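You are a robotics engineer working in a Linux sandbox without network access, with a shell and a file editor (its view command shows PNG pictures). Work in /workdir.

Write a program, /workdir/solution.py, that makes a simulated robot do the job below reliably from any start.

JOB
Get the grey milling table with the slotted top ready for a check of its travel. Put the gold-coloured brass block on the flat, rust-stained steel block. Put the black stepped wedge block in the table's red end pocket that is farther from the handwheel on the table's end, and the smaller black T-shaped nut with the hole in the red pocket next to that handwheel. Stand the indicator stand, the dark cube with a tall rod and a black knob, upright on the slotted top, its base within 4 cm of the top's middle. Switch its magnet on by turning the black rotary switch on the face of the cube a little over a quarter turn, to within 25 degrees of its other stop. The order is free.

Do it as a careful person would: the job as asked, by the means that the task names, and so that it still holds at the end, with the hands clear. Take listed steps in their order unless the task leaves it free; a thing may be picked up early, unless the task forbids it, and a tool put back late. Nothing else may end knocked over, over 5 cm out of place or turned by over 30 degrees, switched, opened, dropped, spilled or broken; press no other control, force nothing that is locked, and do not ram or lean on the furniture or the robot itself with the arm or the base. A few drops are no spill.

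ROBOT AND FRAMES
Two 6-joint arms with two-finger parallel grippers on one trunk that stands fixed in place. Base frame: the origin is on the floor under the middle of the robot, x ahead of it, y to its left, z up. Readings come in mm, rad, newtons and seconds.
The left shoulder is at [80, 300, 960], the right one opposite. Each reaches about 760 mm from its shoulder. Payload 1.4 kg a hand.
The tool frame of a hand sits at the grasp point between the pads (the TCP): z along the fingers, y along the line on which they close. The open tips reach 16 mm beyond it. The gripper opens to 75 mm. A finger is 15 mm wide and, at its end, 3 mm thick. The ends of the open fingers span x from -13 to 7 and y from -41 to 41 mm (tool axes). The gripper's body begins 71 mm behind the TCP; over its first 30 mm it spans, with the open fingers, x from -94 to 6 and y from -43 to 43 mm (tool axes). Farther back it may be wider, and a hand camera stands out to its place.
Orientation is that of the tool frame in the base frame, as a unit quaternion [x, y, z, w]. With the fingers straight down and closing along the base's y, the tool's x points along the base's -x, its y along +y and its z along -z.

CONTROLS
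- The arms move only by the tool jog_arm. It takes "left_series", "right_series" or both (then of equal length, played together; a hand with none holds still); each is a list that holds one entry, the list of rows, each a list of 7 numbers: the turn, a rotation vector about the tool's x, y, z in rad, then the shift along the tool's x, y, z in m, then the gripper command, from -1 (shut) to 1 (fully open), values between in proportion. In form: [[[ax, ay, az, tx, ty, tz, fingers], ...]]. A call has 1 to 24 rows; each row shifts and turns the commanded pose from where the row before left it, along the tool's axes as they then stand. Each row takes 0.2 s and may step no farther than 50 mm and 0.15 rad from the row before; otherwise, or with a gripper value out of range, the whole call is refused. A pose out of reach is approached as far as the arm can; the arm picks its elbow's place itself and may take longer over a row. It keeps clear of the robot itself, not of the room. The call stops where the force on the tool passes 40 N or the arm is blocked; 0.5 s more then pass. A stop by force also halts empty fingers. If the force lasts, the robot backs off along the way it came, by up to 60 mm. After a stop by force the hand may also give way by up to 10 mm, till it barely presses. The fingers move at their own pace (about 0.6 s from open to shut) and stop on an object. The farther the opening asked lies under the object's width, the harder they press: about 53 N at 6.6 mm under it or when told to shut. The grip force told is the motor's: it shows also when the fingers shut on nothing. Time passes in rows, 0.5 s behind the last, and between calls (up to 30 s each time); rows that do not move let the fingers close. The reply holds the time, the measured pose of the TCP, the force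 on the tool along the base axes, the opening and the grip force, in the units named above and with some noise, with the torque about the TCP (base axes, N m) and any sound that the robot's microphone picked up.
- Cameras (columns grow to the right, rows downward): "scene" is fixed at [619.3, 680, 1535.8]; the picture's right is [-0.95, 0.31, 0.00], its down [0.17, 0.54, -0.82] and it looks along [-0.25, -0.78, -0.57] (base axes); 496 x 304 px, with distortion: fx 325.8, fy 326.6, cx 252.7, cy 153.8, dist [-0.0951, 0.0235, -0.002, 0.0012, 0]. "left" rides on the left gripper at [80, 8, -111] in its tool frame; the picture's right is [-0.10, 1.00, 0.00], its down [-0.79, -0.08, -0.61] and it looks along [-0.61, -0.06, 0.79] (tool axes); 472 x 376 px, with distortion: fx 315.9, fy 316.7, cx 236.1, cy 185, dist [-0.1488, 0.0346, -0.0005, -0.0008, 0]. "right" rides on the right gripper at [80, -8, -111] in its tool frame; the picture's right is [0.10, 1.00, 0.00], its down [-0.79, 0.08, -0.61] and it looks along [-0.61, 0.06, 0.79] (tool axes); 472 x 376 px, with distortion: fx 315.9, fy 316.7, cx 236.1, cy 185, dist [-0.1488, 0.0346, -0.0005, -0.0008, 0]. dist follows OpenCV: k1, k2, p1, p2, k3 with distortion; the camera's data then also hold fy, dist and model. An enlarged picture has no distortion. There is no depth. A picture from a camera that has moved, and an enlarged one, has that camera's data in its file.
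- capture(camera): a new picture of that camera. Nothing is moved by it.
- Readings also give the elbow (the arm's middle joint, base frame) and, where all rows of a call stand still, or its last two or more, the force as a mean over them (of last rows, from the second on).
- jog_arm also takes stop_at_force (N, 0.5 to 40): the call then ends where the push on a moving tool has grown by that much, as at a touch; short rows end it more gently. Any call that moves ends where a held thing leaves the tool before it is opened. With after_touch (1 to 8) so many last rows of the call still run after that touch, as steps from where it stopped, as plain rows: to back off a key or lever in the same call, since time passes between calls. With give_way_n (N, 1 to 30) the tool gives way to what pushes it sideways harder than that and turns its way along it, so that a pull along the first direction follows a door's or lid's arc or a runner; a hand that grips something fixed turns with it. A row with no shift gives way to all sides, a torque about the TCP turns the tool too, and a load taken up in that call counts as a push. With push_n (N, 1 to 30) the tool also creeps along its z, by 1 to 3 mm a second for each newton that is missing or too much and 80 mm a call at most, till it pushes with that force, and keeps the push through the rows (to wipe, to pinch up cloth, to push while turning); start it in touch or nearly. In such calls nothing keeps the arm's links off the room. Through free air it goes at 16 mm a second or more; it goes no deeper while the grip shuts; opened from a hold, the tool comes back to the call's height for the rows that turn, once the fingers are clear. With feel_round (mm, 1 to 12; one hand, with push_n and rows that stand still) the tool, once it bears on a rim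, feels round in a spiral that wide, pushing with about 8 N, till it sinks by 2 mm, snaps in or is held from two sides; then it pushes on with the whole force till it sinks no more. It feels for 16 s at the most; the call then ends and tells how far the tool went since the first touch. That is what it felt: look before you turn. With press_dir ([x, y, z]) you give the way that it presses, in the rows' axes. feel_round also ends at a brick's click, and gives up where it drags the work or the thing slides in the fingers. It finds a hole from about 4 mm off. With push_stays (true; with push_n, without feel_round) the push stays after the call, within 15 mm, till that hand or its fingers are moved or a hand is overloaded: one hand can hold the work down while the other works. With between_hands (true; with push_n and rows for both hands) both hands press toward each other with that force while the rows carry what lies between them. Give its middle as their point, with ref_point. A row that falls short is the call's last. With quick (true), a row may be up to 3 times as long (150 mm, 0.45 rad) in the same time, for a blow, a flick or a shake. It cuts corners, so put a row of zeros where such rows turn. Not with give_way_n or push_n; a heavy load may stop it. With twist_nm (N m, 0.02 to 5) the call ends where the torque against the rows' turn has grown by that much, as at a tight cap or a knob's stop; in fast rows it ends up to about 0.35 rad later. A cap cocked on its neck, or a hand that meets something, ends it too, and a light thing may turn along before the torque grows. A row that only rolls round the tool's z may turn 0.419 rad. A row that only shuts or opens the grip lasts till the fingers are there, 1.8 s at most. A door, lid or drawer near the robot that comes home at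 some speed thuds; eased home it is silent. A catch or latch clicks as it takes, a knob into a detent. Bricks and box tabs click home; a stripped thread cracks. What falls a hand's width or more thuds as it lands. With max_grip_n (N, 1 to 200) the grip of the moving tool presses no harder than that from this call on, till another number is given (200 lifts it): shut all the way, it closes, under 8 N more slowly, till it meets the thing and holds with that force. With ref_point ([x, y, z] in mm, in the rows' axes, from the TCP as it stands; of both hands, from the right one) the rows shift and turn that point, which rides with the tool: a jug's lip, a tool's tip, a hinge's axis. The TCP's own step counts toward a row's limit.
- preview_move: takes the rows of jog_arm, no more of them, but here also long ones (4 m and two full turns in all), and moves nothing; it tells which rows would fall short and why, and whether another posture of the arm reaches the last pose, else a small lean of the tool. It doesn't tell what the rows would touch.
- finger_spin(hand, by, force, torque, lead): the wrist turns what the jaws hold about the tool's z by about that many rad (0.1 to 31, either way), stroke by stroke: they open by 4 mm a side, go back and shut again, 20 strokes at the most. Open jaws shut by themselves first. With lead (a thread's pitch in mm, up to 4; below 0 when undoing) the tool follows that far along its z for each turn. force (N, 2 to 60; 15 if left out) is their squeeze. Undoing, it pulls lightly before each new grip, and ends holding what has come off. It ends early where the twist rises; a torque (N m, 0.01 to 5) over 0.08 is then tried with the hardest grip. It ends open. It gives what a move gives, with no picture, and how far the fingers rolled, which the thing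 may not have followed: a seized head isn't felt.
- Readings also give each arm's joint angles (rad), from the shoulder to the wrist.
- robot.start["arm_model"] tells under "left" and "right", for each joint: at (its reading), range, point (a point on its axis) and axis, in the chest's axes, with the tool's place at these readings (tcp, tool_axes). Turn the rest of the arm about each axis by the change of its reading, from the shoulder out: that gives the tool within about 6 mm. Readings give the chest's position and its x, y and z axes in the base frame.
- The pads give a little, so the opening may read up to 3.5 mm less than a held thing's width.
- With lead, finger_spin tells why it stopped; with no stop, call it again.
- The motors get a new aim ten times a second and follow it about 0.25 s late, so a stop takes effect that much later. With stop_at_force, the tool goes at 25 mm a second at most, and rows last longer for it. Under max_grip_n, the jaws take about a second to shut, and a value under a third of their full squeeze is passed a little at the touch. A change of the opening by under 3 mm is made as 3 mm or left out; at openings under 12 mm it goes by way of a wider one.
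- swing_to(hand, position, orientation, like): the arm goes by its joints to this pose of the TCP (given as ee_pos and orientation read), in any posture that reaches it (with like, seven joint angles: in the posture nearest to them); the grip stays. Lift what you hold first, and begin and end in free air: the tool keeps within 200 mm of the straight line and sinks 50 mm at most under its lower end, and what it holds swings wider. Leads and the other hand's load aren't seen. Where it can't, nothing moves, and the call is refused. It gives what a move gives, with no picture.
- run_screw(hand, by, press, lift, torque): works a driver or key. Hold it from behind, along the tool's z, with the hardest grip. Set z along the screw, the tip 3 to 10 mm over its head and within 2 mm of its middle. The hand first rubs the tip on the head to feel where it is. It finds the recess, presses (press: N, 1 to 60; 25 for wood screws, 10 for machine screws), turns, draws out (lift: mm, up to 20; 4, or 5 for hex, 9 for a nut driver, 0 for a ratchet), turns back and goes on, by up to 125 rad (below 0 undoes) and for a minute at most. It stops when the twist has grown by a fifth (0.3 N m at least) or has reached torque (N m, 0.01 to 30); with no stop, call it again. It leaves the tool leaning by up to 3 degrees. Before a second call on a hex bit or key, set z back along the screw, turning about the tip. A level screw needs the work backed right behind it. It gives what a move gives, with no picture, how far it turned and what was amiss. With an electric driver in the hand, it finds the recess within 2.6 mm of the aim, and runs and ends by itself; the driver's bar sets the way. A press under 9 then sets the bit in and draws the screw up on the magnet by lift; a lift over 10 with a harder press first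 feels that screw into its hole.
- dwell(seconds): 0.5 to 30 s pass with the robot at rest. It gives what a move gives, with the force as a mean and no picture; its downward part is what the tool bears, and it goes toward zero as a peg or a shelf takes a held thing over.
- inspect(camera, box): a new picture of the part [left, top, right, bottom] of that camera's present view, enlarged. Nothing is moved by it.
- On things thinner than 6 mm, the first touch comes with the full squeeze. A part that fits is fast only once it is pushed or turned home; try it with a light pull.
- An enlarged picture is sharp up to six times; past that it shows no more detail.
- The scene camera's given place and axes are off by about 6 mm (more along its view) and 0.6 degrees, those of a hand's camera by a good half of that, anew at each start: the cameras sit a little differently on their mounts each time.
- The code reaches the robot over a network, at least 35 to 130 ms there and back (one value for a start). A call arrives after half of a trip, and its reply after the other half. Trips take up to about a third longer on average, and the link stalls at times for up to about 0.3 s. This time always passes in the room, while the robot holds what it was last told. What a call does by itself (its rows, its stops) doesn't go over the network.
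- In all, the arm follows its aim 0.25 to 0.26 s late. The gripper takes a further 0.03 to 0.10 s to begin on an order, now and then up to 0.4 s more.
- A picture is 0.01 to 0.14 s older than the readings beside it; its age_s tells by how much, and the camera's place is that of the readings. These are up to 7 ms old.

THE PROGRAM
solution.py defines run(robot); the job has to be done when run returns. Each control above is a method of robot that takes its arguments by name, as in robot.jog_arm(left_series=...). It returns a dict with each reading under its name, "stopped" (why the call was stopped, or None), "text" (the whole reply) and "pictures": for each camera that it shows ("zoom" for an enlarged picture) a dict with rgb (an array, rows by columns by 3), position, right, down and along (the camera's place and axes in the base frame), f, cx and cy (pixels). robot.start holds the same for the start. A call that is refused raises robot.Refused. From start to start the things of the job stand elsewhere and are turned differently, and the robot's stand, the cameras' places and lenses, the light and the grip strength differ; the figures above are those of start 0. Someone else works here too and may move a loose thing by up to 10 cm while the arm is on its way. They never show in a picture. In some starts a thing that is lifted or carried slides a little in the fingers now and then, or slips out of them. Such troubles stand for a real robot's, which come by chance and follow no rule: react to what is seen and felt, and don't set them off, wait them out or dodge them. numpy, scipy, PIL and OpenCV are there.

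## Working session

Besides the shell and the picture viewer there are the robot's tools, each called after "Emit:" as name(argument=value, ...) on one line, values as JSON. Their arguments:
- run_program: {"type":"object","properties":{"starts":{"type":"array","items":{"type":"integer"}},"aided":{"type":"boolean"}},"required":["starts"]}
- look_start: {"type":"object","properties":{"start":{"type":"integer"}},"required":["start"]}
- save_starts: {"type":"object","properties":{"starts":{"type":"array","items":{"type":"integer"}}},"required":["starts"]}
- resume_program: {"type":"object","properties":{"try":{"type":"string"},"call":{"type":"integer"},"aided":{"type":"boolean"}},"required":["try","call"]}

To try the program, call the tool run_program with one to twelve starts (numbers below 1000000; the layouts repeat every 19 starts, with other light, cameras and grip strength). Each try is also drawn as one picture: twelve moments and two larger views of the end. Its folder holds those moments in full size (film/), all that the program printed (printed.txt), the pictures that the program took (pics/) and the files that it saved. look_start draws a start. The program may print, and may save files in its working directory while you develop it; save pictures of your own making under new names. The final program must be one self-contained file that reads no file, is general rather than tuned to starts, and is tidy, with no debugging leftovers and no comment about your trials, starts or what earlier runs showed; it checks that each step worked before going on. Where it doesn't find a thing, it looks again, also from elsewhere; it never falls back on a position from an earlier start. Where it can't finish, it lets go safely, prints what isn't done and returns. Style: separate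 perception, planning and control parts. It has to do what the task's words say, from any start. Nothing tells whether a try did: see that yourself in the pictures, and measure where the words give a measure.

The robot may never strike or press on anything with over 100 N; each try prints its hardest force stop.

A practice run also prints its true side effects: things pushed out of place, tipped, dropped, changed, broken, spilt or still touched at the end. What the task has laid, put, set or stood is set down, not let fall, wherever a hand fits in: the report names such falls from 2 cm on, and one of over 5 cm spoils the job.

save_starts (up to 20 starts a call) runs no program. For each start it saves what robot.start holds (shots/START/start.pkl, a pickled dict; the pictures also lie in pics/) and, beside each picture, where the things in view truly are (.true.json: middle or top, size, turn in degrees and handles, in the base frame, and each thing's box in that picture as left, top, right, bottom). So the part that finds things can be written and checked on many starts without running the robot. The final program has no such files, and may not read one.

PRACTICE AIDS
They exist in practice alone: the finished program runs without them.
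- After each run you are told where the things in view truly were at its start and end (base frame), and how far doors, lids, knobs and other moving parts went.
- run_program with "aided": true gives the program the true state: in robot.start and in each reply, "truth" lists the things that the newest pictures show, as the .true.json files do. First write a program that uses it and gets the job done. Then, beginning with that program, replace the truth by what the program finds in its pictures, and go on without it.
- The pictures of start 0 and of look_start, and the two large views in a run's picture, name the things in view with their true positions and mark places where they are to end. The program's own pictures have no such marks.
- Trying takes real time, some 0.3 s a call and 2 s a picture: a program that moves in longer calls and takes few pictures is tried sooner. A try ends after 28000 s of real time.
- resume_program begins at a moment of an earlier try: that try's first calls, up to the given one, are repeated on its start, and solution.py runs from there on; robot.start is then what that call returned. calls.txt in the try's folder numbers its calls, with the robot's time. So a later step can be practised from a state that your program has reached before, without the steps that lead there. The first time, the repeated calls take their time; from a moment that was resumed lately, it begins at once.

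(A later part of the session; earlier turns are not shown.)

```bash
cd /workdir/dev; cat p7_plan.py
```

```text
# ---------------------------------------------------------------- planning: paths

POLAR_SCALE = np.array([450, 1, 1, 150, 150, 150])     # makes the polar coordinates about millimetres
PATH_GAP, AMPLE_GAP, LEAST_ROOM = 10.0, 32.0, 0.09


def lattice_route(shape, start, goal, nodes, tolls):
    """The cheapest way between two cells of a lattice, as indices of its nodes."""
    cells = grid(*map(np.arange, shape))
    usable = np.flatnonzero(np.isfinite(tolls))
    pairs = usable[KDTree(cells[usable]).query_pairs(1.8, output_type="ndarray")]
    costs = np.linalg.norm(np.subtract(*nodes[pairs.T]) * POLAR_SCALE, axis=1) * tolls[pairs].mean(1) + 1e-3
    start, goal = (np.ravel_multi_index(cell, shape) for cell in (start, goal))
    totals, before = dijkstra(csr_matrix((costs, pairs.T), (len(nodes),) * 2), False, start, True)
    if not np.isfinite(totals[goal]):
        raise Failure("there is no free path")
    route = [goal]
    while route[0] != start:
        route.insert(0, before[route[0]])
    return route, totals[route]


def plan_path(arm, start, goal, balls, blocks, carrying):
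    """Polar waypoints of a free path. A load keeps its attitude and stays as low as it can."""
    ends = np.array([start, goal])
    end_joints, end_room = arm.solve(ends)
    end_gaps, least_room = clearance(arm, end_joints, balls, blocks), min(LEAST_ROOM / 2, end_room.min() - 0.01)
    first, last = to_polar(arm, start), to_polar(arm, goal)

    def tolls(polar):
        """The cost of a millimetre at each pose; infinite where it is not free."""
        tools = from_polar(arm, polar)
        joints, room = arm.solve(tools)
        gap = np.full(len(polar), -np.inf)
        gap[room > least_room] = clearance(arm, joints[room > least_room], balls, blocks)
        away = np.linalg.norm(tools[:, None, :3, 3] - ends[:, :3, 3], axis=2)
        needed = np.minimum((end_gaps - 1 + 0.1 * np.maximum(away - 25, 0)).min(1), PATH_GAP)
        toll = (1 + 12 * np.maximum(1 - gap / AMPLE_GAP, 0) ** 2 + np.maximum(1 - room / 0.2, 0)
                + carrying * (polar[:, 2] - min(first[2], last[2])) / 150)
        return np.where(gap > needed, toll, np.inf)

    def straight(a, b):
        length = np.linalg.norm((b - a) * POLAR_SCALE)
        return length, tolls(np.linspace(a, b, int(length / 10) + 3))

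    length, direct = straight(first, last)
    if direct.max() <= max(direct[0], direct[-1]) + 0.1 and direct.mean() < 2.5:
        return np.array([first, last])
    steps = int(length / 28) + 2
    axes = np.arange(-2, steps + 3) / steps, np.arange(-5, 2) * 24, np.arange(9) * 17, (-0.2, 0, 0.2)
    cells = grid(*axes)
    nodes = first + cells[:, :1] * (last - first) + np.pad(cells[:, 1:], ((0, 0), (1, 2)))
    route, totals = lattice_route(tuple(map(len, axes)), (2, 5, 0, 1), (steps + 2, 5, 0, 1), nodes,
                                  np.concatenate([tolls(part) for part in np.array_split(nodes, steps // 2)]))
    kept = [0]
    while kept[-1] < len(route) - 1:
        for ahead in range(len(route) - 1, kept[-1], -1):
            length, along = straight(nodes[route[kept[-1]]], nodes[route[ahead]])
            if length * along.mean() <= totals[ahead] - totals[kept[-1]]:
                break
        kept.append(ahead)
    return nodes[route][kept]


def paced(waypoints, scale, stride):
    """Points along the straight pieces, at most stride apart and closer together near both ends."""
    marks = np.r_[0, np.cumsum(np.linalg.norm(np.diff(waypoints, axis=0) * scale, axis=1) + 1e-6)]
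    pace = np.ones(int(np.ceil(marks[-1] / stride + 1.5)))
    for index, slow in enumerate((0.35, 0.7)[:len(pace) // 2]):
        pace[index] = pace[-1 - index] = slow
    along = np.cumsum(pace) / pace.sum() * marks[-1]
    return np.stack([np.interp(along, marks, column) for column in np.transpose(waypoints)], 1)


def straight_line(start, goal, stride):
    change = difference(goal, start)
    return [nudged(start, step) for step in paced(np.array([0 * change, change]), np.repeat([1, 200], 3), stride)]


# ---------------------------------------------------------------- planning: grasps and placements

@dataclass
class Grasp:
    tool: np.ndarray       # in the frame of the thing's foot, while it is held
    grip: Grip
    width: float
    opening: float         # of the jaws on their way to it
    cost: float = 0.0
    skew: float = 0.0      # by how much the closing jaws turn the thing

    @property
    def taking(self):
        """The tool before the jaws close."""
        return level_pose(0, 0, 0, self.skew) @ self.tool

    @property
    def release(self):
        return self.width + 4


@dataclass
class Site:
    """A place where a thing is taken up or set down."""
    foot: np.ndarray
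    cost: float = 0.0
    lift: float = 25.0     # the height to which the thing is raised there


def grasps_of(thing, spare, skews=(0,)):
    """All ways to take the thing as it lies, with level jaws that open by spare more than it is wide."""
    grasps, guarded = [], blocks_of(thing, thing.rest, 2.0)[1:]
    for grip in thing.grips:
        axis, centre = thing.rest[:3, :3] @ grip.axis, place(thing.rest, grip.centre)
        if abs(axis[2]) > 0.1 or grip.lowest > centre[2]:
            continue
        for side, tilt in grid((-1, 1), thing.tilts):
            rotation = tool_axes(np.arctan2(axis[1], axis[0]) + side * np.pi / 2, tilt)
            tool = pose(centre - rotation[:, 2] * (TIP - grip.depth), rotation)
            tips = place(tool, [(x, 0, TIP) for x in FINGER_CUTS[0, 1:3]])[:, 2].min()
            tool = shifted(tool, Z * max(grip.lowest - tips, 0))
            cost = grip.cost + ((tilt - thing.tilts[0]) / np.ptp(thing.tilts) * 2.5 - 1) ** 2
            if not guarded or gaps(tool[None], hand_balls(grip.width), guarded)[0] > 0:
                grasps += [Grasp(tool, grip, grip.width, min(grip.width + spare + 30 * abs(skew), FULL_OPENING),
                                 cost + 15 * abs(skew), skew) for skew in skews]
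    return grasps


def approach(tool, lift):
    """The two poses by way of which the open hand comes to a grasp and leaves it: farther off, and just above."""
    above = shifted(tool, np.multiply.outer(lift - 19, Z))
    return shifted(above, Z * 8 - tool[..., :3, 2] * 32), above


def reach_costs(arm, tools, balls, blocks):
    """For each tool pose, how awkward it is; infinite where it is out of reach or touches something."""
    joints, room = arm.solve(tools)
    costs, within = np.full(room.shape, np.inf), room > LEAST_ROOM
    if within.any():
        gap = clearance(arm, joints[within], balls, blocks)
        cramped = (np.maximum(0.3 - room[within], 0) / 0.15) ** 2 + np.maximum(1 - gap / 4, 0) ** 2
        costs[within] = np.where(gap > 0, cramped, np.inf)
    return costs


def site_costs(arm, grasps, sites, blocks, taking):
    """For each grasp and site, the cost of taking the thing up there, or of setting it down."""
    tools = np.array([grasp.taking if taking else grasp.tool for grasp in grasps])
    tools, lifts = np.array([site.foot for site in sites]) @ tools[:, None], np.array([site.lift for site in sites])
    stages = (tools, 1.0), (shifted(tools, np.outer(lifts, Z)), 0.3), (approach(tools, lifts)[0], 0.3)
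    openings = np.array([grasp.opening if taking else grasp.release for grasp in grasps])
    costs = np.zeros(tools.shape[:2]) + [0 if taking else site.cost for site in sites]
    for opening in set(openings):
        for stage, weight in stages:
            possible = np.isfinite(costs) & (openings == opening)[:, None]
            costs[possible] += weight * reach_costs(arm, stage[possible], hand_balls(opening), blocks)
    return costs


def vacant(thing, sites, blocks):
    """The sites at which the thing would touch none of the blocks."""
    feet = np.reshape([site.foot for site in sites], (-1, 4, 4))
    return [site for site, gap in zip(sites, gaps(feet, load_balls(thing, thing.rest), blocks)) if gap > 3]


@dataclass
class Leg:
    """One hand takes the thing with one grasp and sets it down at the site."""
    hand: object
    grasp: Grasp
    site: Site
    cost: float


LEG_COST = 4.0


def plan_legs(thing, hands, origin, goals, stopovers, blocks, spare):
    """First legs of the ways to bring the thing to a goal in up to three legs, the best first."""
    def taking(hand, grasps, sites):
        return LEG_COST + np.c_[[grasp.cost for grasp in grasps]] + site_costs(hand.arm, grasps, sites, blocks, True)

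    def setting(hand, grasps, sites):
        return site_costs(hand.arm, grasps, sites, blocks, False)

    def legs_to(sites, remaining):
        for hand in hands:
            costs = taking(hand, first, [origin])[:, 0]
            usable = [index for index in np.argsort(costs)[:60] if np.isfinite(costs[index])]
            if usable:
                totals = costs[usable, None] + setting(hand, [first[i] for i in usable], sites) + remaining
                yield from (Leg(hand, first[i], sites[row.argmin()], row.min()) for i, row in zip(usable, totals))

    if not goals:
        return []
    first, later = grasps_of(thing, spare, np.multiply(thing.skews, DEG)), grasps_of(thing, spare)
    legs = list(legs_to(goals, 0))
    if stopovers and legs and min(leg.cost for leg in legs) > 2.5 * LEG_COST:
        retaking = np.array([taking(hand, later, stopovers) for hand in hands])
        stopping = np.array([setting(hand, later, stopovers) for hand in hands])
        ending = np.array([setting(hand, later, goals).min(1) for hand in hands])
        remaining = np.full(len(stopovers), np.inf)
        for _ in range(2):
            remaining = (retaking + np.minimum(ending, (stopping + remaining).min(2))[..., None]).min((0, 1))
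        legs += legs_to(stopovers, remaining)
    return sorted([leg for leg in legs if np.isfinite(leg.cost)], key=lambda leg: leg.cost)


def way_out(thing, foot, lift, blocks):
    """The shortest level shift after which the thing can be lifted without touching the blocks."""
    balls = load_balls(thing, thing.rest)
    shifts = [reach * turn(Z * angle)[0] for reach in (0, 15, 30, 45, 60) for angle in np.arange(0, 360, 30) * DEG]
    start = gaps(shifted(foot, Z * 4)[None], balls, blocks)[0]
    for shift in shifts:
        sliding = gaps(np.array([shifted(foot, Z * 4 + part * shift) for part in np.linspace(0, 1, 6)]), balls, blocks)
        rising = gaps(np.array([shifted(foot, shift + Z * z) for z in np.arange(8, lift + 8, 6)]), balls, blocks)
        if sliding.min() > min(start, 3) - 0.5 and rising.min() > (6 if shift.any() else 1):
            return shift
    raise Failure(f"the {thing.name} is hemmed in")


# ---------------------------------------------------------------- planning: the switch

SWITCH_TILTS = np.array([20, 26, 32, 38]) * DEG
SWITCH_OPENING = 30.0


def switch_grasp(tilt):
    """The tool in the blade's frame: the jaws across the blade, the hand raised toward its upper end."""
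    rotation = turn(-X * tilt) @ np.c_[Y, -X, Z]
    foremost = place(pose(rotation=rotation), [(x, 0, TIP) for x in FINGER_CUTS[0, 1:3]])
    corner = foremost[foremost[:, 2].argmax()]
    return pose([0, 2, -BLADE_FOOT - 1.5] - corner, rotation)


def switch_costs(arm, stands, blocks):
    """For each pose of the stand and each tilt, the cost of turning the switch through."""
    blades = np.array([blade_pose(np.eye(4), turned) for turned in np.linspace(0, SWITCH_TRAVEL, 5)])
    tools = stands[:, None, None] @ blades @ np.array([switch_grasp(tilt) for tilt in SWITCH_TILTS])[:, None]
    tools = np.concatenate([tools, tools[:, :, [0, -1]] @ pose(-Z * 30)], 2)
    costs = reach_costs(arm, tools, hand_balls(SWITCH_OPENING), blocks)
    return costs.max(2) + costs.mean(2) + SWITCH_TILTS
```

```bash
cd /workdir/dev; cat p8_hand.py
```

```text
# ---------------------------------------------------------------- control: one hand

class Calibration:
    """A Kalman filter for the difference between a hand's read pose and its true one.

    The errors are those of the arm's foot, of its joint readings, and a rest that belongs to the posture.
    """
    PRIOR = spreads([12] * 3, [0.6 * DEG] * 3, [2 * DEG] * 6, [1.3] * 3, [0.3 * DEG] * 3)

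    def __init__(self, nominal):
        self.nominal = nominal
        self.errors, self.covariance = np.zeros(18), self.PRIOR.copy()
        self.posture = np.zeros(6)

    @property
    def arm(self):
        return self.nominal.corrected(self.errors[:12])

    def true_pose(self, reading, change=0.0):
        errors = self.errors + change
        return nudged(self.nominal.corrected(errors[:12]).forward(self.nominal.solve(reading)[0]), errors[12:])

    def joints_for(self, tool):
        """The joint readings at which the tool truly has that pose."""
        return self.arm.solve(nudged(tool, -self.errors[12:]))[0]

    def move_to(self, reading):
        """The part that belongs to the posture fades as the arm leaves it."""
        posture = self.nominal.solve(reading)[0]
        kept = np.repeat([1, np.exp(-np.linalg.norm(posture - self.posture) / 0.8 - 0.03)], [12, 6])
        self.errors = self.errors * kept
        self.covariance = self.covariance * np.outer(kept, kept) + self.PRIOR * (1 - kept ** 2)
        self.posture = posture

    def slopes(self, reading, mount):
        frame, steps = self.true_pose(reading) @ mount, np.sqrt(self.PRIOR) / 100
        return np.stack([difference(self.true_pose(reading, step) @ mount, frame) / step.sum() for step in steps], 1)

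    def doubt(self, reading, mount):
        """The covariance of the pose of something that is mounted on the tool."""
        slopes = self.slopes(reading, mount)
        return slopes @ self.covariance @ slopes.T

    def learn(self, reading, mount, fit):
        slopes, doubt = self.slopes(reading, mount), self.doubt(reading, mount)
        gain = self.covariance @ slopes.T @ np.linalg.inv(doubt)
        self.errors = self.errors + gain @ fit.parameters[:6]
        self.covariance = self.covariance - gain @ (doubt - fit.covariance[:6, :6]) @ gain.T


class Stopped(Failure):
    """The robot ended a move early."""


class Missing(Failure):
    def __init__(self, thing):
        super().__init__(f"the {thing.name} is not where it was")


# The joints are soft: each trails its command by its friction, and gives way to weight.
PLAY = np.array([0.25, 0.7, 0.65, 0.55, 0.38, 0.33]) * DEG
DROOP = np.array([0, -0.2, 0.35, -0.3, 0, 0]) * DEG
STIFFNESS = np.array([100, 100, 100, 12, 12, 12]) * 1000.0     # N mm a radian


class Hand:
    """Moves one hand to true poses, and corrects its readings by what its camera sees."""

    def __init__(self, robot, side):
        self.robot, self.side = robot, side
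        self.nominal = Arm(robot.start, side)
        self.calibration = Calibration(self.nominal)
        self.take_readings(robot.start)
        self.rest_here()
        self.jaws = self.opening
        self.mount = inverse(self.reading) @ View(robot.start["pictures"][side]).told
        self.mount_measured = False
        self.load, self.grasp = None, None
        self.borne = 0.0       # the share of the load's weight that the commands allow for
        self.way_back = []     # the poses by which the hand gets clear of its work

    @property
    def arm(self):
        return self.calibration.arm

    @property
    def tool(self):
        return self.calibration.true_pose(self.reading)

    @property
    def aim(self):
        return self.calibration.true_pose(self.nominal.forward(self.posture))

    @property
    def held(self):
        """The load's pose in the tool's frame."""
        return inverse(self.grasp.tool) @ self.load.rest

    def take_readings(self, reply):
        rotation = Rotation.from_quat(reply[f"{self.side}_orientation"]).as_matrix()
        self.reading = pose(reply[f"{self.side}_ee_pos"], rotation)
        self.joints = self.nominal.solve(self.reading)[0]
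        self.opening = reply[f"{self.side}_opening"]

    def rest_here(self):
        self.command, self.posture = self.reading, self.joints
        self.sense, self.trim = np.zeros((2, 6))     # each joint's last direction, and its learnt lead

    def send(self, commands, **options):
        rows, fingers = [], float(np.clip(2 * self.jaws / FULL_OPENING - 1, -1, 1))
        for command in commands:
            change = difference(command, self.command)
            count = int(max(np.linalg.norm(change[:3]) / 45, np.linalg.norm(change[3:]) / 0.14)) + 1
            for _ in range(count):
                step = inverse(self.command) @ nudged(self.command, change / count)
                rows.append([*turn_vector(step).tolist(), *(step[:3, 3] / 1000).tolist(), fingers])
                self.command = nudged(self.command, change / count)
        for first in range(0, len(rows), 24):
            reply = self.robot.jog_arm(**{f"{self.side}_series": [rows[first:first + 24]]}, **options)
            self.take_readings(reply)
            if reply["stopped"]:
                self.rest_here()
                raise Stopped(f"the {self.side} hand {reply['stopped']}")

    def sag(self):
        """By how much each joint's command has to lead for the weight of the load."""
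        if not self.load:
            return np.zeros(6)
        tool, points, axes = self.nominal.chain(self.posture)
        levers = place(tool @ self.held, self.load.filling.mean(0)) - points
        return (axes * np.cross(levers, Z)).sum(1) * self.borne * self.load.weight / STIFFNESS

    def follow(self, tools, borne=None, **options):
        """Moves through the poses; on the way it takes over the load's weight, or gives it up, as borne says."""
        commands = []
        for tool, share in zip(tools, np.linspace(self.borne, self.borne if borne is None else borne, len(tools) + 1)[1:]):
            posture = self.calibration.joints_for(tool)
            self.sense = np.clip(self.sense + (posture - self.posture) / (0.15 * DEG), -1, 1)
            self.posture, self.borne = posture, share
            commands.append(self.nominal.forward(posture + DROOP + PLAY * self.sense + self.trim + self.sag()))
        self.send(commands, **options)

    def line(self, tool, stride=10.0, **options):
        self.follow(straight_line(self.aim, tool, stride), **options)

    def travel(self, waypoints, stride):
        self.trim = self.trim / 2
        self.follow(from_polar(self.arm, paced(waypoints, [480, 1, 1, 260, 260, 260], stride)))

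    def settle(self, tool, tolerance=1.5):
        """Leads the commands, within a gentle limit, until the tool is truly there."""
        for _ in range(3):
            if np.linalg.norm(difference(tool, self.tool) * np.repeat([1, 50], 3)) < tolerance:
                return
            short, limit = self.posture - self.joints, 1.5 * PLAY + 0.5 * np.abs(self.sag())
            self.trim = np.clip(self.trim + short * np.where(short * self.sense > 0, 0.8, 0.4), -limit, limit)
            self.posture = self.joints
            self.follow([tool])

    def set_jaws(self, opening):
        self.jaws = opening
        self.send([self.command])

    def withdraw(self):
        way, self.way_back = self.way_back, []
        if way:
            self.follow([step for start, goal in zip([self.aim, *way], way) for step in straight_line(start, goal, 10)],
                        borne=1.0 if self.load else 0.0)

    def balls(self):
        balls = hand_balls(self.opening)
        return np.vstack([balls, load_balls(self.load, self.held)]) if self.load else balls

    def picture(self):
        """The camera's view, at the pose that the calibration expects."""
        view = View(self.robot.capture(camera=self.side)["pictures"][self.side])
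        if not self.mount_measured and not self.load:
            mount = measure_mount(view, self.reading, self.opening)
            self.mount, self.mount_measured = self.mount if mount is None else mount, mount is not None
        self.calibration.move_to(self.reading)
        view.pose, view.fixtures = self.tool @ self.mount, hand_fixtures(self.mount, self.opening)
        if self.load:
            held = fit_load(view, self.load, self.held, self.mount)
            if held is not None:
                self.grasp.tool = self.load.rest @ inverse(held)
            view.fixtures.append((self.load.shape, inverse(self.mount) @ self.held))
        return view

    def doubt(self):
        return self.calibration.doubt(self.reading, self.mount)

    def learn(self, view, fit):
        self.calibration.learn(self.reading, self.mount, fit)
        view.pose = self.tool @ self.mount

    def look(self, scene):
        """Takes a picture and corrects the calibration by the table; tells whether the table showed."""
        view = self.picture()
        fit = fit_camera(view, self.doubt(), scene.table, scene.blockers(None)[1:])
        if fit:
            self.learn(view, fit)
        return view, fit is not None

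    def look_at(self, scene, thing):
        """Takes a picture and brings the thing's pose up to date from it."""
        view, _ = self.look(scene)
        fit, sighting = find_again(scene, view, self.doubt(), thing)
        if sighting.quality < LIKELY:
            raise Missing(thing)
        self.learn(view, fit)
        thing.frame = sighting.frame
        return view
```

```bash
cd /workdir/dev; cat p0_geom.py p1_shape.py p2_models.py p3_view.py
```

```text
import copy
from dataclasses import dataclass, field

import cv2
import numpy as np
from scipy.linalg import block_diag
from scipy.sparse import csr_matrix
from scipy.sparse.csgraph import dijkstra
from scipy.spatial import ConvexHull, KDTree
from scipy.spatial.distance import cdist
from scipy.spatial.transform import Rotation

# Lengths are in mm, angles in rad, poses are 4x4 matrices.

X, Y, Z = np.eye(3)
DEG = np.pi / 180


class Failure(Exception):
    """A step did not work."""


# ---------------------------------------------------------------- geometry

def turn(vector):
    return cv2.Rodrigues(np.asarray(vector, float))[0]


def turn_vector(matrix):
    return Rotation.from_matrix(matrix[:3, :3]).as_rotvec()


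def pose(position=(0, 0, 0), rotation=None):
    result = np.eye(4)
    result[:3, 3] = position
    if rotation is not None:
        result[:3, :3] = rotation
    return result


def level_pose(x, y, z, yaw=0.0):
    return pose((x, y, z), turn(Z * yaw))


def inverse(frame):
    return pose(-frame[:3, :3].T @ frame[:3, 3], frame[:3, :3].T)


def place(frame, points):
    return np.asarray(points, float) @ frame[:3, :3].T + frame[:3, 3]


def nudged(frame, delta):
    """The frame shifted by delta[:3] and turned about its origin by delta[3:], in base axes."""
    return pose(frame[:3, 3] + delta[:3], turn(delta[3:]) @ frame[:3, :3])


def shifted(frame, offset):
    """The frame, or each of a stack of frames, moved by the offset in base axes."""
    result = np.array(frame)
    result[..., :3, 3] += offset
    return result


def difference(frame, reference):
    """The delta with which nudged(reference, delta) is the frame."""
    return np.r_[frame[:3, 3] - reference[:3, 3], turn_vector(frame[:3, :3] @ reference[:3, :3].T)]


def yaw_of(frame):
    return np.arctan2(frame[1, 0], frame[0, 0])


def wrap(angle, period=2 * np.pi):
    return (angle + period / 2) % period - period / 2


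def unit(vector):
    return vector / np.maximum(np.linalg.norm(vector, axis=-1, keepdims=True), 1e-9)


def grid(*axes):
    return np.stack(np.meshgrid(*axes, indexing="ij"), -1).reshape(-1, len(axes))


def span(reach, step):
    count = int(np.ceil(reach / step - 1e-9))
    return np.arange(-count, count + 1) * step


# ---------------------------------------------------------------- shapes

class Shape:
    """A rigid thing: its edges, for finding it, and convex solids, for what it hides."""

    def __init__(self):
        self.edges = []
        self.solids = []
        self.corners = np.zeros((0, 3))
        self._samples = {}

    def add_solid(self, corners):
        planes = ConvexHull(corners).equations
        self.solids.append(np.unique(planes.round(4), axis=0))
        self.corners = np.vstack([self.corners, corners])
        return self

    def add_edge(self, start, end, normal, other_normal, smooth=False):
        self.edges.append((np.array(start, float), np.array(end, float),
                           np.array(normal, float), np.array(other_normal, float), smooth))
        return self

    def add_prism(self, outline, low, high, frame=np.eye(4), smooth=False, solid=True, caps=(True, True)):
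        """The counter-clockwise outline, drawn out along the frame's z from low to high."""
        outline = np.asarray(outline, float)
        ends = [place(frame, np.c_[outline, np.full(len(outline), z)]) for z in (low, high)]
        axis = frame[:3, 2]
        sides = unit(np.cross(np.roll(ends[0], -1, 0) - ends[0], axis))
        for i in range(len(outline)):
            j = (i + 1) % len(outline)
            self.add_edge(ends[0][i], ends[1][i], sides[i - 1], sides[i], smooth)
            for end, sign, wanted in zip(ends, (-1, 1), caps):
                if wanted:
                    self.add_edge(end[i], end[j], sides[i], sign * axis)
        return self.add_solid(np.vstack(ends)) if solid else self

    def add_box(self, low, high, frame=np.eye(4), **options):
        outline = [(low[0], low[1]), (high[0], low[1]), (high[0], high[1]), (low[0], high[1])]
        return self.add_prism(outline, low[2], high[2], frame, **options)

    def add_cylinder(self, radius, low, high, frame=np.eye(4), sides=16, **options):
        angles = np.arange(sides) * 2 * np.pi / sides
        return self.add_prism(radius * np.c_[np.cos(angles), np.sin(angles)], low, high, frame,
                              smooth=True, **options)

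    def add_loft(self, rings):
        """Convex pieces between successive rings of four corners; only the long edges count."""
        rings = np.asarray(rings, float)
        for first, second in zip(rings, rings[1:]):
            faces = unit(np.cross(np.roll(second, -1, 0) - first, second - np.roll(first, -1, 0)))
            faces *= np.sign(((first - np.mean([first, second], (0, 1))) * faces).sum(1, keepdims=True))
            for i in range(4):
                self.add_edge(first[i], second[i], faces[i - 1], faces[i])
            self.add_solid(np.vstack([first, second]))
        return self

    def samples(self, spacing):
        """Points along the edges, with direction, both face normals and a flag for round faces."""
        spacing = round(spacing, 1)
        if spacing not in self._samples:
            rows, rest = [], 0.5
            for start, end, normal, other, smooth in self.edges:
                length = np.linalg.norm(end - start)
                count, rest = divmod(length / spacing + rest, 1)
                for part in (np.arange(count) + 0.5) / max(count, 1):
                    rows.append(np.r_[start + part * (end - start), (end - start) / length, normal, other, smooth])
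            table = np.array(rows)
            self._samples[spacing] = (*np.split(table[:, :12], 4, axis=1), table[:, 12] > 0)
        return self._samples[spacing]

    def filling(self, count):
        """About that many points spread through the solids."""
        points = np.random.default_rng(0).uniform(self.corners.min(0), self.corners.max(0), (40 * count, 3))
        inside = np.any([(points @ planes[:, :3].T + planes[:, 3]).max(1) < -0.5 for planes in self.solids], 0)
        return points[inside][:count]

    def hides(self, eye, points, margin=-0.2):
        """Which points lie behind the solids (grown by margin), seen from the eye. Own frame."""
        hidden = np.zeros(len(points), bool)
        for planes in self.solids:
            height = planes[:, :3] @ eye + planes[:, 3] - margin
            rate = (points - eye) @ planes[:, :3].T
            crossing = -height / np.where(np.abs(rate) < 1e-9, 1e-9, rate)
            enters = np.where(rate < 0, crossing, 0).max(1)
            leaves = np.where(rate >= 0, crossing, 1).min(1)
            hidden |= np.maximum(enters, 0) < np.minimum(leaves, 1)
        return hidden


def box_corners(low, high):
    return grid(*zip(low, high)).astype(float)


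def axis_frame(origin, direction, across):
    """A frame at the origin whose z is the direction and whose x is across."""
    return pose(origin, np.c_[across, np.cross(direction, across), direction])


# The table's frame lies in the middle of its top; its end handwheel is toward -y.
TABLE_HALF = np.array([85.0, 225.0])
FAR_POCKET, NEAR_POCKET = (171.0, 213.0), (-213.0, -179.0)
POCKET_HALF, POCKET_DEPTH = 75.0, 16.0
SLOTS, SLOT_HALF = (-51.0, 0.0, 51.0), 6.0
TABLE_HEIGHT = 97.0
SLOTTED_MIDDLE = np.array([0.0, -4.0, 0.0])


def table_shapes():
    """The rims of the red slots and pockets, and the outer edges of the top."""
    rims = Shape()
    near, far = NEAR_POCKET[1], FAR_POCKET[0]
    for x in SLOTS:
        for side in (-1, 1):
            rims.add_edge((x + side * SLOT_HALF, near, 0), (x + side * SLOT_HALF, far, 0), Z, -side * X)
    lands = np.r_[-POCKET_HALF, grid(SLOTS, (-SLOT_HALF, SLOT_HALF)).sum(1), POCKET_HALF].reshape(-1, 2)
    for inner, outer, way in ((near, NEAR_POCKET[0], -1), (far, FAR_POCKET[1], 1)):
        for low, high in lands:
            rims.add_edge((low, inner, 0), (high, inner, 0), Z, way * Y)
        rims.add_edge((7 - POCKET_HALF, outer, 0), (POCKET_HALF - 7, outer, 0), Z, -way * Y)
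        for side in (-1, 1):
            rims.add_edge((side * POCKET_HALF, inner, 0), (side * POCKET_HALF, outer - 7 * way, 0), Z, -side * X)
    border = Shape().add_box((*-TABLE_HALF, -35), (*TABLE_HALF, 0), caps=(False, True))
    border.edges = [edge for edge in border.edges if edge[0][2] == edge[1][2]]
    return rims, border


TABLE_RIMS, TABLE_BORDER = table_shapes()
BEARING_TOP = grid(span(36, 4), np.arange(-244, -227, 4), [-4])
TABLE_BOXES = [((-85, -225, -35), (85, 225, -POCKET_DEPTH)),
               ((-85, NEAR_POCKET[1], -35), (85, FAR_POCKET[0], 0)),
               ((-85, FAR_POCKET[1], -35), (85, 225, 0)), ((-85, -225, -35), (85, NEAR_POCKET[0], 0)),
               ((-85, -225, -35), (-POCKET_HALF, 225, 0)), ((POCKET_HALF, -225, -35), (85, 225, 0))]
TABLE_SHAPE = Shape()
for table_box in TABLE_BOXES:
    TABLE_SHAPE.add_solid(box_corners(*table_box))

SIDEWAYS = axis_frame((0, 0, 0), -Y, X)   # outlines in x and z, drawn out along y
LENGTHWAYS = axis_frame((0, 0, 0), X, Y)  # outlines in y and z, drawn out along x

# Each loose thing has its frame in the middle of its underside.
BRASS_SHAPE = Shape().add_box((-12.5, -25, 0), (12.5, 25, 25))
STEEL_HEIGHT = 20.0
STEEL_SHAPE = Shape().add_box((-35, -25, 0), (35, 25, STEEL_HEIGHT))


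def wedge_shape():
    """Six steps that rise toward -x."""
    shape, outline = Shape(), [(-16, 0)]
    for step in range(6):
        x = 16 - 5 * step
        outline += [(x, 5 * step), (x, 5 * step + 5)]
        shape.add_solid(box_corners((-16, -12.5, 5 * step), (x, 12.5, 5 * step + 5)))
    return shape.add_prism([*outline, (-16, 30)], -12.5, 12.5, SIDEWAYS, solid=False)


def nut_shape():
    half = [(9, 0), (9, 7), (5.8, 7), (5.8, 14)]
    shape = Shape().add_prism([*half, *[(-y, z) for y, z in half[::-1]]], -11, 11, LENGTHWAYS, solid=False)
    shape.add_solid(box_corners((-11, -9, 0), (11, 9, 7)))
    return shape.add_solid(box_corners((-11, -5.8, 7), (11, 5.8, 14)))


WEDGE_SHAPE, NUT_SHAPE = wedge_shape(), nut_shape()

# The stand's switch is on its -y face and its clamp knob points to +x.
SWITCH = axis_frame((0, -30, 26), Y, X)      # z points into the cube, y down
SWITCH_OFF, SWITCH_TRAVEL = -50 * DEG, 100 * DEG     # the blade's angle from upright, clockwise
BLADE_FOOT, BLADE_TOP = 4.0, 14.0
BLADE_OUTLINE = [(-2.5, -16), (2.5, -16), (4, 0), (2.5, 16), (-2.5, 16), (-4, 0)]
BLADE_SHAPE = Shape().add_prism(BLADE_OUTLINE, -BLADE_TOP, -BLADE_FOOT)


def blade_pose(stand, turned):
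    return stand @ SWITCH @ level_pose(0, 0, 0, SWITCH_OFF + turned)


def stand_shape(turned):
    """The cube, the rod, its clamp with knob and eye, the side arm, and the switch turned that far."""
    shape = Shape().add_box((-23.5, -29, 1), (23.5, 29, 54.5))
    shape.add_cylinder(8.5, 54.5, 58, sides=6).add_cylinder(6, 58, 224.5, caps=(False, True))
    clamp = axis_frame((0, 2, 132.5), X, Y)
    shape.add_cylinder(10.5, 123, 142).add_cylinder(6.5, 10, 25.5, clamp, caps=(False, False))
    shape.add_cylinder(18, 25.5, 33, clamp).add_cylinder(6, -3, 3, axis_frame((-20, 2.5, 135), Y, X))
    shape.add_cylinder(4.5, 103.5, 137, pose((-11.5, 14.5, 0)), caps=(False, True))
    shape.add_box((-21, 10, 85.5), (16.5, 21, 103.5)).add_cylinder(15.5, -BLADE_FOOT, 0, SWITCH)
    return shape.add_prism(BLADE_OUTLINE, -BLADE_TOP, -BLADE_FOOT, blade_pose(np.eye(4), turned))


FULL_OPENING, TIP = 75.0, 15.5
# Cuts through a finger: the tool's z, its least and greatest x, and its thickness.
FINGER_CUTS = np.array([[15.5, -5.5, 5.3, 2.8], [6, -14.6, 5.3, 4.8], [-10, -25.7, 6.6, 6.3],
                        [-25, -34.7, 8.3, 10], [-45, -50, 10.3, 16.2], [-58, -64, 11.5, 20]])
PALM_SHAPE = Shape().add_solid(box_corners((-94, -66, -100), (12, 66, -57)))


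def fingers_shape(opening):
    shape = Shape()
    for side in (-1, 1):
        pad = side * opening / 2
        rings = [[(low, pad, z), (high, pad, z), (high, pad + side * thick, z), (low, pad + side * thick, z)]
                 for z, low, high, thick in FINGER_CUTS]
        shape.add_loft(rings[:-1]).add_solid(np.vstack(rings[-2:]))
        shape.add_edge(rings[0][0], rings[0][1], Z, -side * Y).add_edge(rings[0][1], rings[0][2], Z, X)
    return shape


# ---------------------------------------------------------------- the things of the job

def redness(rgb):
    red, green, blue = np.moveaxis(rgb, -1, 0)
    return np.clip((red - np.maximum(green, blue) - np.abs(green - blue)) / (red + 20), 0, 0.45)


def blackness(rgb):
    return np.clip(1.5 - redness(rgb) / 0.12, 0, 1) * np.clip((140 - rgb.mean(-1)) / 60, 0, 1)


def goldness(rgb):
    red, green, blue = np.moveaxis(rgb, -1, 0)
    return np.clip((np.minimum(red, green) - blue) / (green + 20) / 0.12 - 0.8, 0, 1)


def greenness(rgb):
    red, green, blue = np.moveaxis(rgb, -1, 0)
    return np.clip((green - red) / (green + 20), 0, 0.3)


def paleness(rgb):
    return np.clip(rgb.max(-1) / 45, 0, 1)


@dataclass
class Grip:
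    """A way to hold a thing, in its own frame."""
    axis: np.ndarray       # the line on which the fingers close
    centre: tuple
    width: float
    depth: float           # how far the tips reach past the centre
    lowest: float = 2.5    # the least height of the tips over what the thing rests on
    cost: float = 0.0


@dataclass(eq=False)
class Thing:
    name: str
    shape: Shape
    colour: object             # for each pixel, how well it suits the thing, from 0 to 1
    period: float              # the turn after which it looks the same
    edges: str = "any"         # the kind of its edges in a picture
    clear: float = 0.03        # the strength from which they count as seen
    weight: float = 0.0        # N
    grips: list = ()
    tips: list = ()            # turns that lay it on another face
    boxes: list = None         # what it fills, as low and high corners; only the first may be touched
    tilts: tuple = tuple(np.r_[-10:36:7.5, 39:64:3] * DEG)     # of the hand that holds it
    skews: tuple = (0, -12, 12, -24, 24)     # degrees by which the jaws may stand askew to its faces
    frame: np.ndarray = None   # where it is, once found
    rest: np.ndarray = None    # how it lies: frame = a level pose on its support @ rest

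    def __post_init__(self):
        self.boxes = self.boxes or [(self.shape.corners.min(0), self.shape.corners.max(0))]
        self.filling = self.shape.filling(40)
        self.rests = [np.eye(4)]
        for tip in self.tips:
            corners = self.shape.corners @ turn(tip).T
            low, high = corners.min(0), corners.max(0)
            self.rests.append(pose(-np.r_[(low + high)[:2] / 2, low[2]], turn(tip)))

    @property
    def foot(self):
        return self.frame @ inverse(self.rest)

    def corners(self, frame):
        return place(frame, self.shape.corners)


def job_things():
    """The brass block, the steel block, the wedge, the nut and the stand."""
    quarter = np.pi / 2
    brass = Thing("brass block", BRASS_SHAPE, goldness, np.pi, weight=2.6, tips=[X * quarter], grips=[
        Grip(X, (0, 0, 12.5), 25, 7), Grip(Y, (0, 0, 12.5), 50, 7, cost=0.7), Grip(Z, (0, 0, 12.5), 25, 7),
        Grip(X, (0, 0, 21), 25, 4, lowest=18, cost=3.0), *[Grip(X, (0, y, 15), 25, 7, cost=1.5) for y in (-10, 10)]])
    steel = Thing("steel block", STEEL_SHAPE, paleness, np.pi)
    wedge = Thing("wedge block", WEDGE_SHAPE, blackness, 2 * np.pi, "dark", weight=1.1,
                  tips=[X * quarter, -X * quarter, -Y * quarter], grips=[
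        Grip(Y, (-6, 0, 15), 25, 6), Grip(Y, (-10, 0, 22), 25, 4, lowest=17.5, cost=1.5),
        Grip(X, (-7.5, 0, 18), 17, 3, lowest=16, cost=2.0), Grip(Z, (-12.5, 0, 15), 30, 5, cost=1.0)])
    nut = Thing("T-nut", NUT_SHAPE, blackness, np.pi, "dark", weight=0.3, tips=[X * np.pi, Y * quarter], grips=[
        Grip(Y, (0, 0, 11), 11.6, 3, lowest=8), Grip(X, (0, 0, 8), 22, 3, lowest=4),
        Grip(Y, (0, 0, 5), 18, 3, cost=1.0), Grip(Z, (0, 0, 7), 14, 5)])
    stand = Thing("indicator stand", stand_shape(0), blackness, 2 * np.pi, clear=0.012, weight=8.0,
                  tilts=tuple(np.arange(55, 96, 10) * DEG), skews=(0,),
                  grips=[Grip(turn(Z * yaw)[0], (0, 0, 185), 12, 16) for yaw in np.arange(0, 180, 10) * DEG],
                  boxes=[((-6, -6, 55), (6, 6, 225)), ((-24, -30, 0), (24, 30, 55)), ((-14, -44, 12), (14, -30, 40)),
                         ((-26, -11, 72), (17, 21, 142)), ((10, -17, 114), (33, 21, 151))])
    return brass, steel, wedge, nut, stand


# ---------------------------------------------------------------- perception: pictures and edges

class View:
    """One picture with its camera. The pose starts as told and is improved by fitting."""

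    def __init__(self, picture):
        self.rgb = np.ascontiguousarray(picture["rgb"])
        axes = np.c_[picture["right"], picture["down"], picture["along"]]
        self.told = pose(picture["position"], Rotation.from_matrix(axes).as_matrix())
        self.pose = self.told.copy()
        self.focal = np.array([picture["f"], picture.get("fy", picture["f"])], float)
        self.centre = np.array([picture["cx"], picture["cy"]], float) - 0.5
        self.dist = np.array(picture.get("dist", np.zeros(5)), float)
        self.size = np.array(self.rgb.shape[1::-1])
        self.smooth = cv2.GaussianBlur(self.rgb.astype(np.float32), (0, 0), 0.7)
        self.fixtures = []     # shapes that ride with the camera, each with its pose in the camera's frame
        self.maps = {}

    def project(self, points, camera=None):
        """Pixels of base-frame points; points far outside the view land far outside the picture."""
        local = place(inverse(self.pose if camera is None else camera), points)
        depth = np.maximum(local[..., 2], 1e-3)
        x, y = local[..., 0] / depth, local[..., 1] / depth
        if self.dist.any():
            k1, k2, p1, p2, k3 = self.dist
            r2 = np.minimum(x * x + y * y, 1.6)
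            radial = 1 + r2 * (k1 + r2 * (k2 + r2 * k3))
            x, y = (x * radial + 2 * p1 * x * y + p2 * (r2 + 2 * x * x),
                    y * radial + 2 * p2 * x * y + p1 * (r2 + 2 * y * y))
        return np.stack([x, y], -1) * self.focal + self.centre

    def rays(self, pixels):
        """Base-frame directions through the pixels."""
        flat = (np.reshape(pixels, (-1, 1, 2)) - self.centre) / self.focal
        flat = cv2.undistortPoints(flat, np.eye(3), self.dist)[:, 0]
        return unit(np.c_[flat, np.ones(len(flat))]) @ self.pose[:3, :3].T

    def on_plane(self, pixels, height):
        rays = self.rays(pixels)
        return self.pose[:3, 3] + rays * (height - self.pose[2, 3]) / np.minimum(rays[:, 2:], -1e-3)

    def contains(self, pixels, border=3):
        return ((pixels >= border) & (pixels < self.size - border)).all(-1)

    def scale(self, point):
        """Pixels a millimetre at that point."""
        return self.focal[0] / np.linalg.norm(point - self.pose[:3, 3])

    def sees(self, points, blockers=(), margin=1.5):
        seen = self.contains(self.project(points))
        for shape, frame in [*[(shape, self.pose @ frame) for shape, frame in self.fixtures], *blockers]:
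            back = inverse(frame)
            seen[seen] = ~shape.hides(place(back, self.pose[:3, 3]), place(back, points[seen]), margin)
        return seen


def lookup(image, pixels):
    """The image's interpolated values at the pixels; zero outside."""
    flat = np.clip(pixels, -1e4, 1e4).reshape(-1, 2).astype(np.float32)
    padded = np.vstack([flat, np.zeros((1024 - len(flat) % 1024, 2), np.float32)]).reshape(-1, 1024, 2)
    values = cv2.remap(image, padded, None, cv2.INTER_LINEAR)
    return values.reshape(-1, *image.shape[2:])[:len(flat)].reshape(*pixels.shape[:-1], *image.shape[2:])


@dataclass
class Outline:
    """The edge points of a shape that a view shows."""
    points: np.ndarray     # in the shape's frame
    normals: np.ndarray    # in the picture; they point away from the first face that is seen
    outer: np.ndarray      # whether the point is on a silhouette
    weights: np.ndarray    # less for inner edges and where edges crowd together; their sum is 1


def outline_of(view, shape, frame, spacing, blockers=()):
    points, along, first, second, smooth = shape.samples(spacing)
    eye = place(inverse(frame), view.pose[:3, 3])
    sight = unit(eye - points)
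    facing = [(normal * sight).sum(1) > 0.02 for normal in (first, second)]
    brink = facing[0] != facing[1]
    keep = np.where(smooth, brink, facing[0] | facing[1]) & (np.abs((along * sight).sum(1)) < 0.97)
    keep[keep] = ~shape.hides(eye, points[keep])
    keep[keep] = view.sees(place(frame, points[keep]), blockers)
    front = np.where(facing[0][:, None], first, second)[keep]
    back = np.where(facing[0][:, None], second, first)[keep]
    points, along, sight, brink = points[keep], along[keep], sight[keep], brink[keep]
    away = unit(back - front * (back * front).sum(1, keepdims=True))
    across = unit(np.cross(along, sight))
    across *= np.sign((across * away).sum(1, keepdims=True))
    outer = brink & ~shape.hides(eye, eye + 2 * (points + across - eye), 0)
    pixels = view.project(place(frame, points))
    normals = unit(view.project(place(frame, points + along)) - pixels)[:, ::-1] * [1, -1]
    normals *= np.sign(((view.project(place(frame, points + across)) - pixels) * normals).sum(1, keepdims=True))
    reach = max(0.7 * spacing * view.scale(frame[:3, 3]), 2.5)
    crowding = np.exp(-0.5 * (cdist(pixels, pixels) / reach) ** 2).sum(1)
    weights = np.select([outer, brink & bool(shape.solids)], [1, 0.15], 0.5 if shape.solids else 1) / crowding
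    return Outline(points, normals, outer, weights / max(weights.sum(), 1e-9))
```

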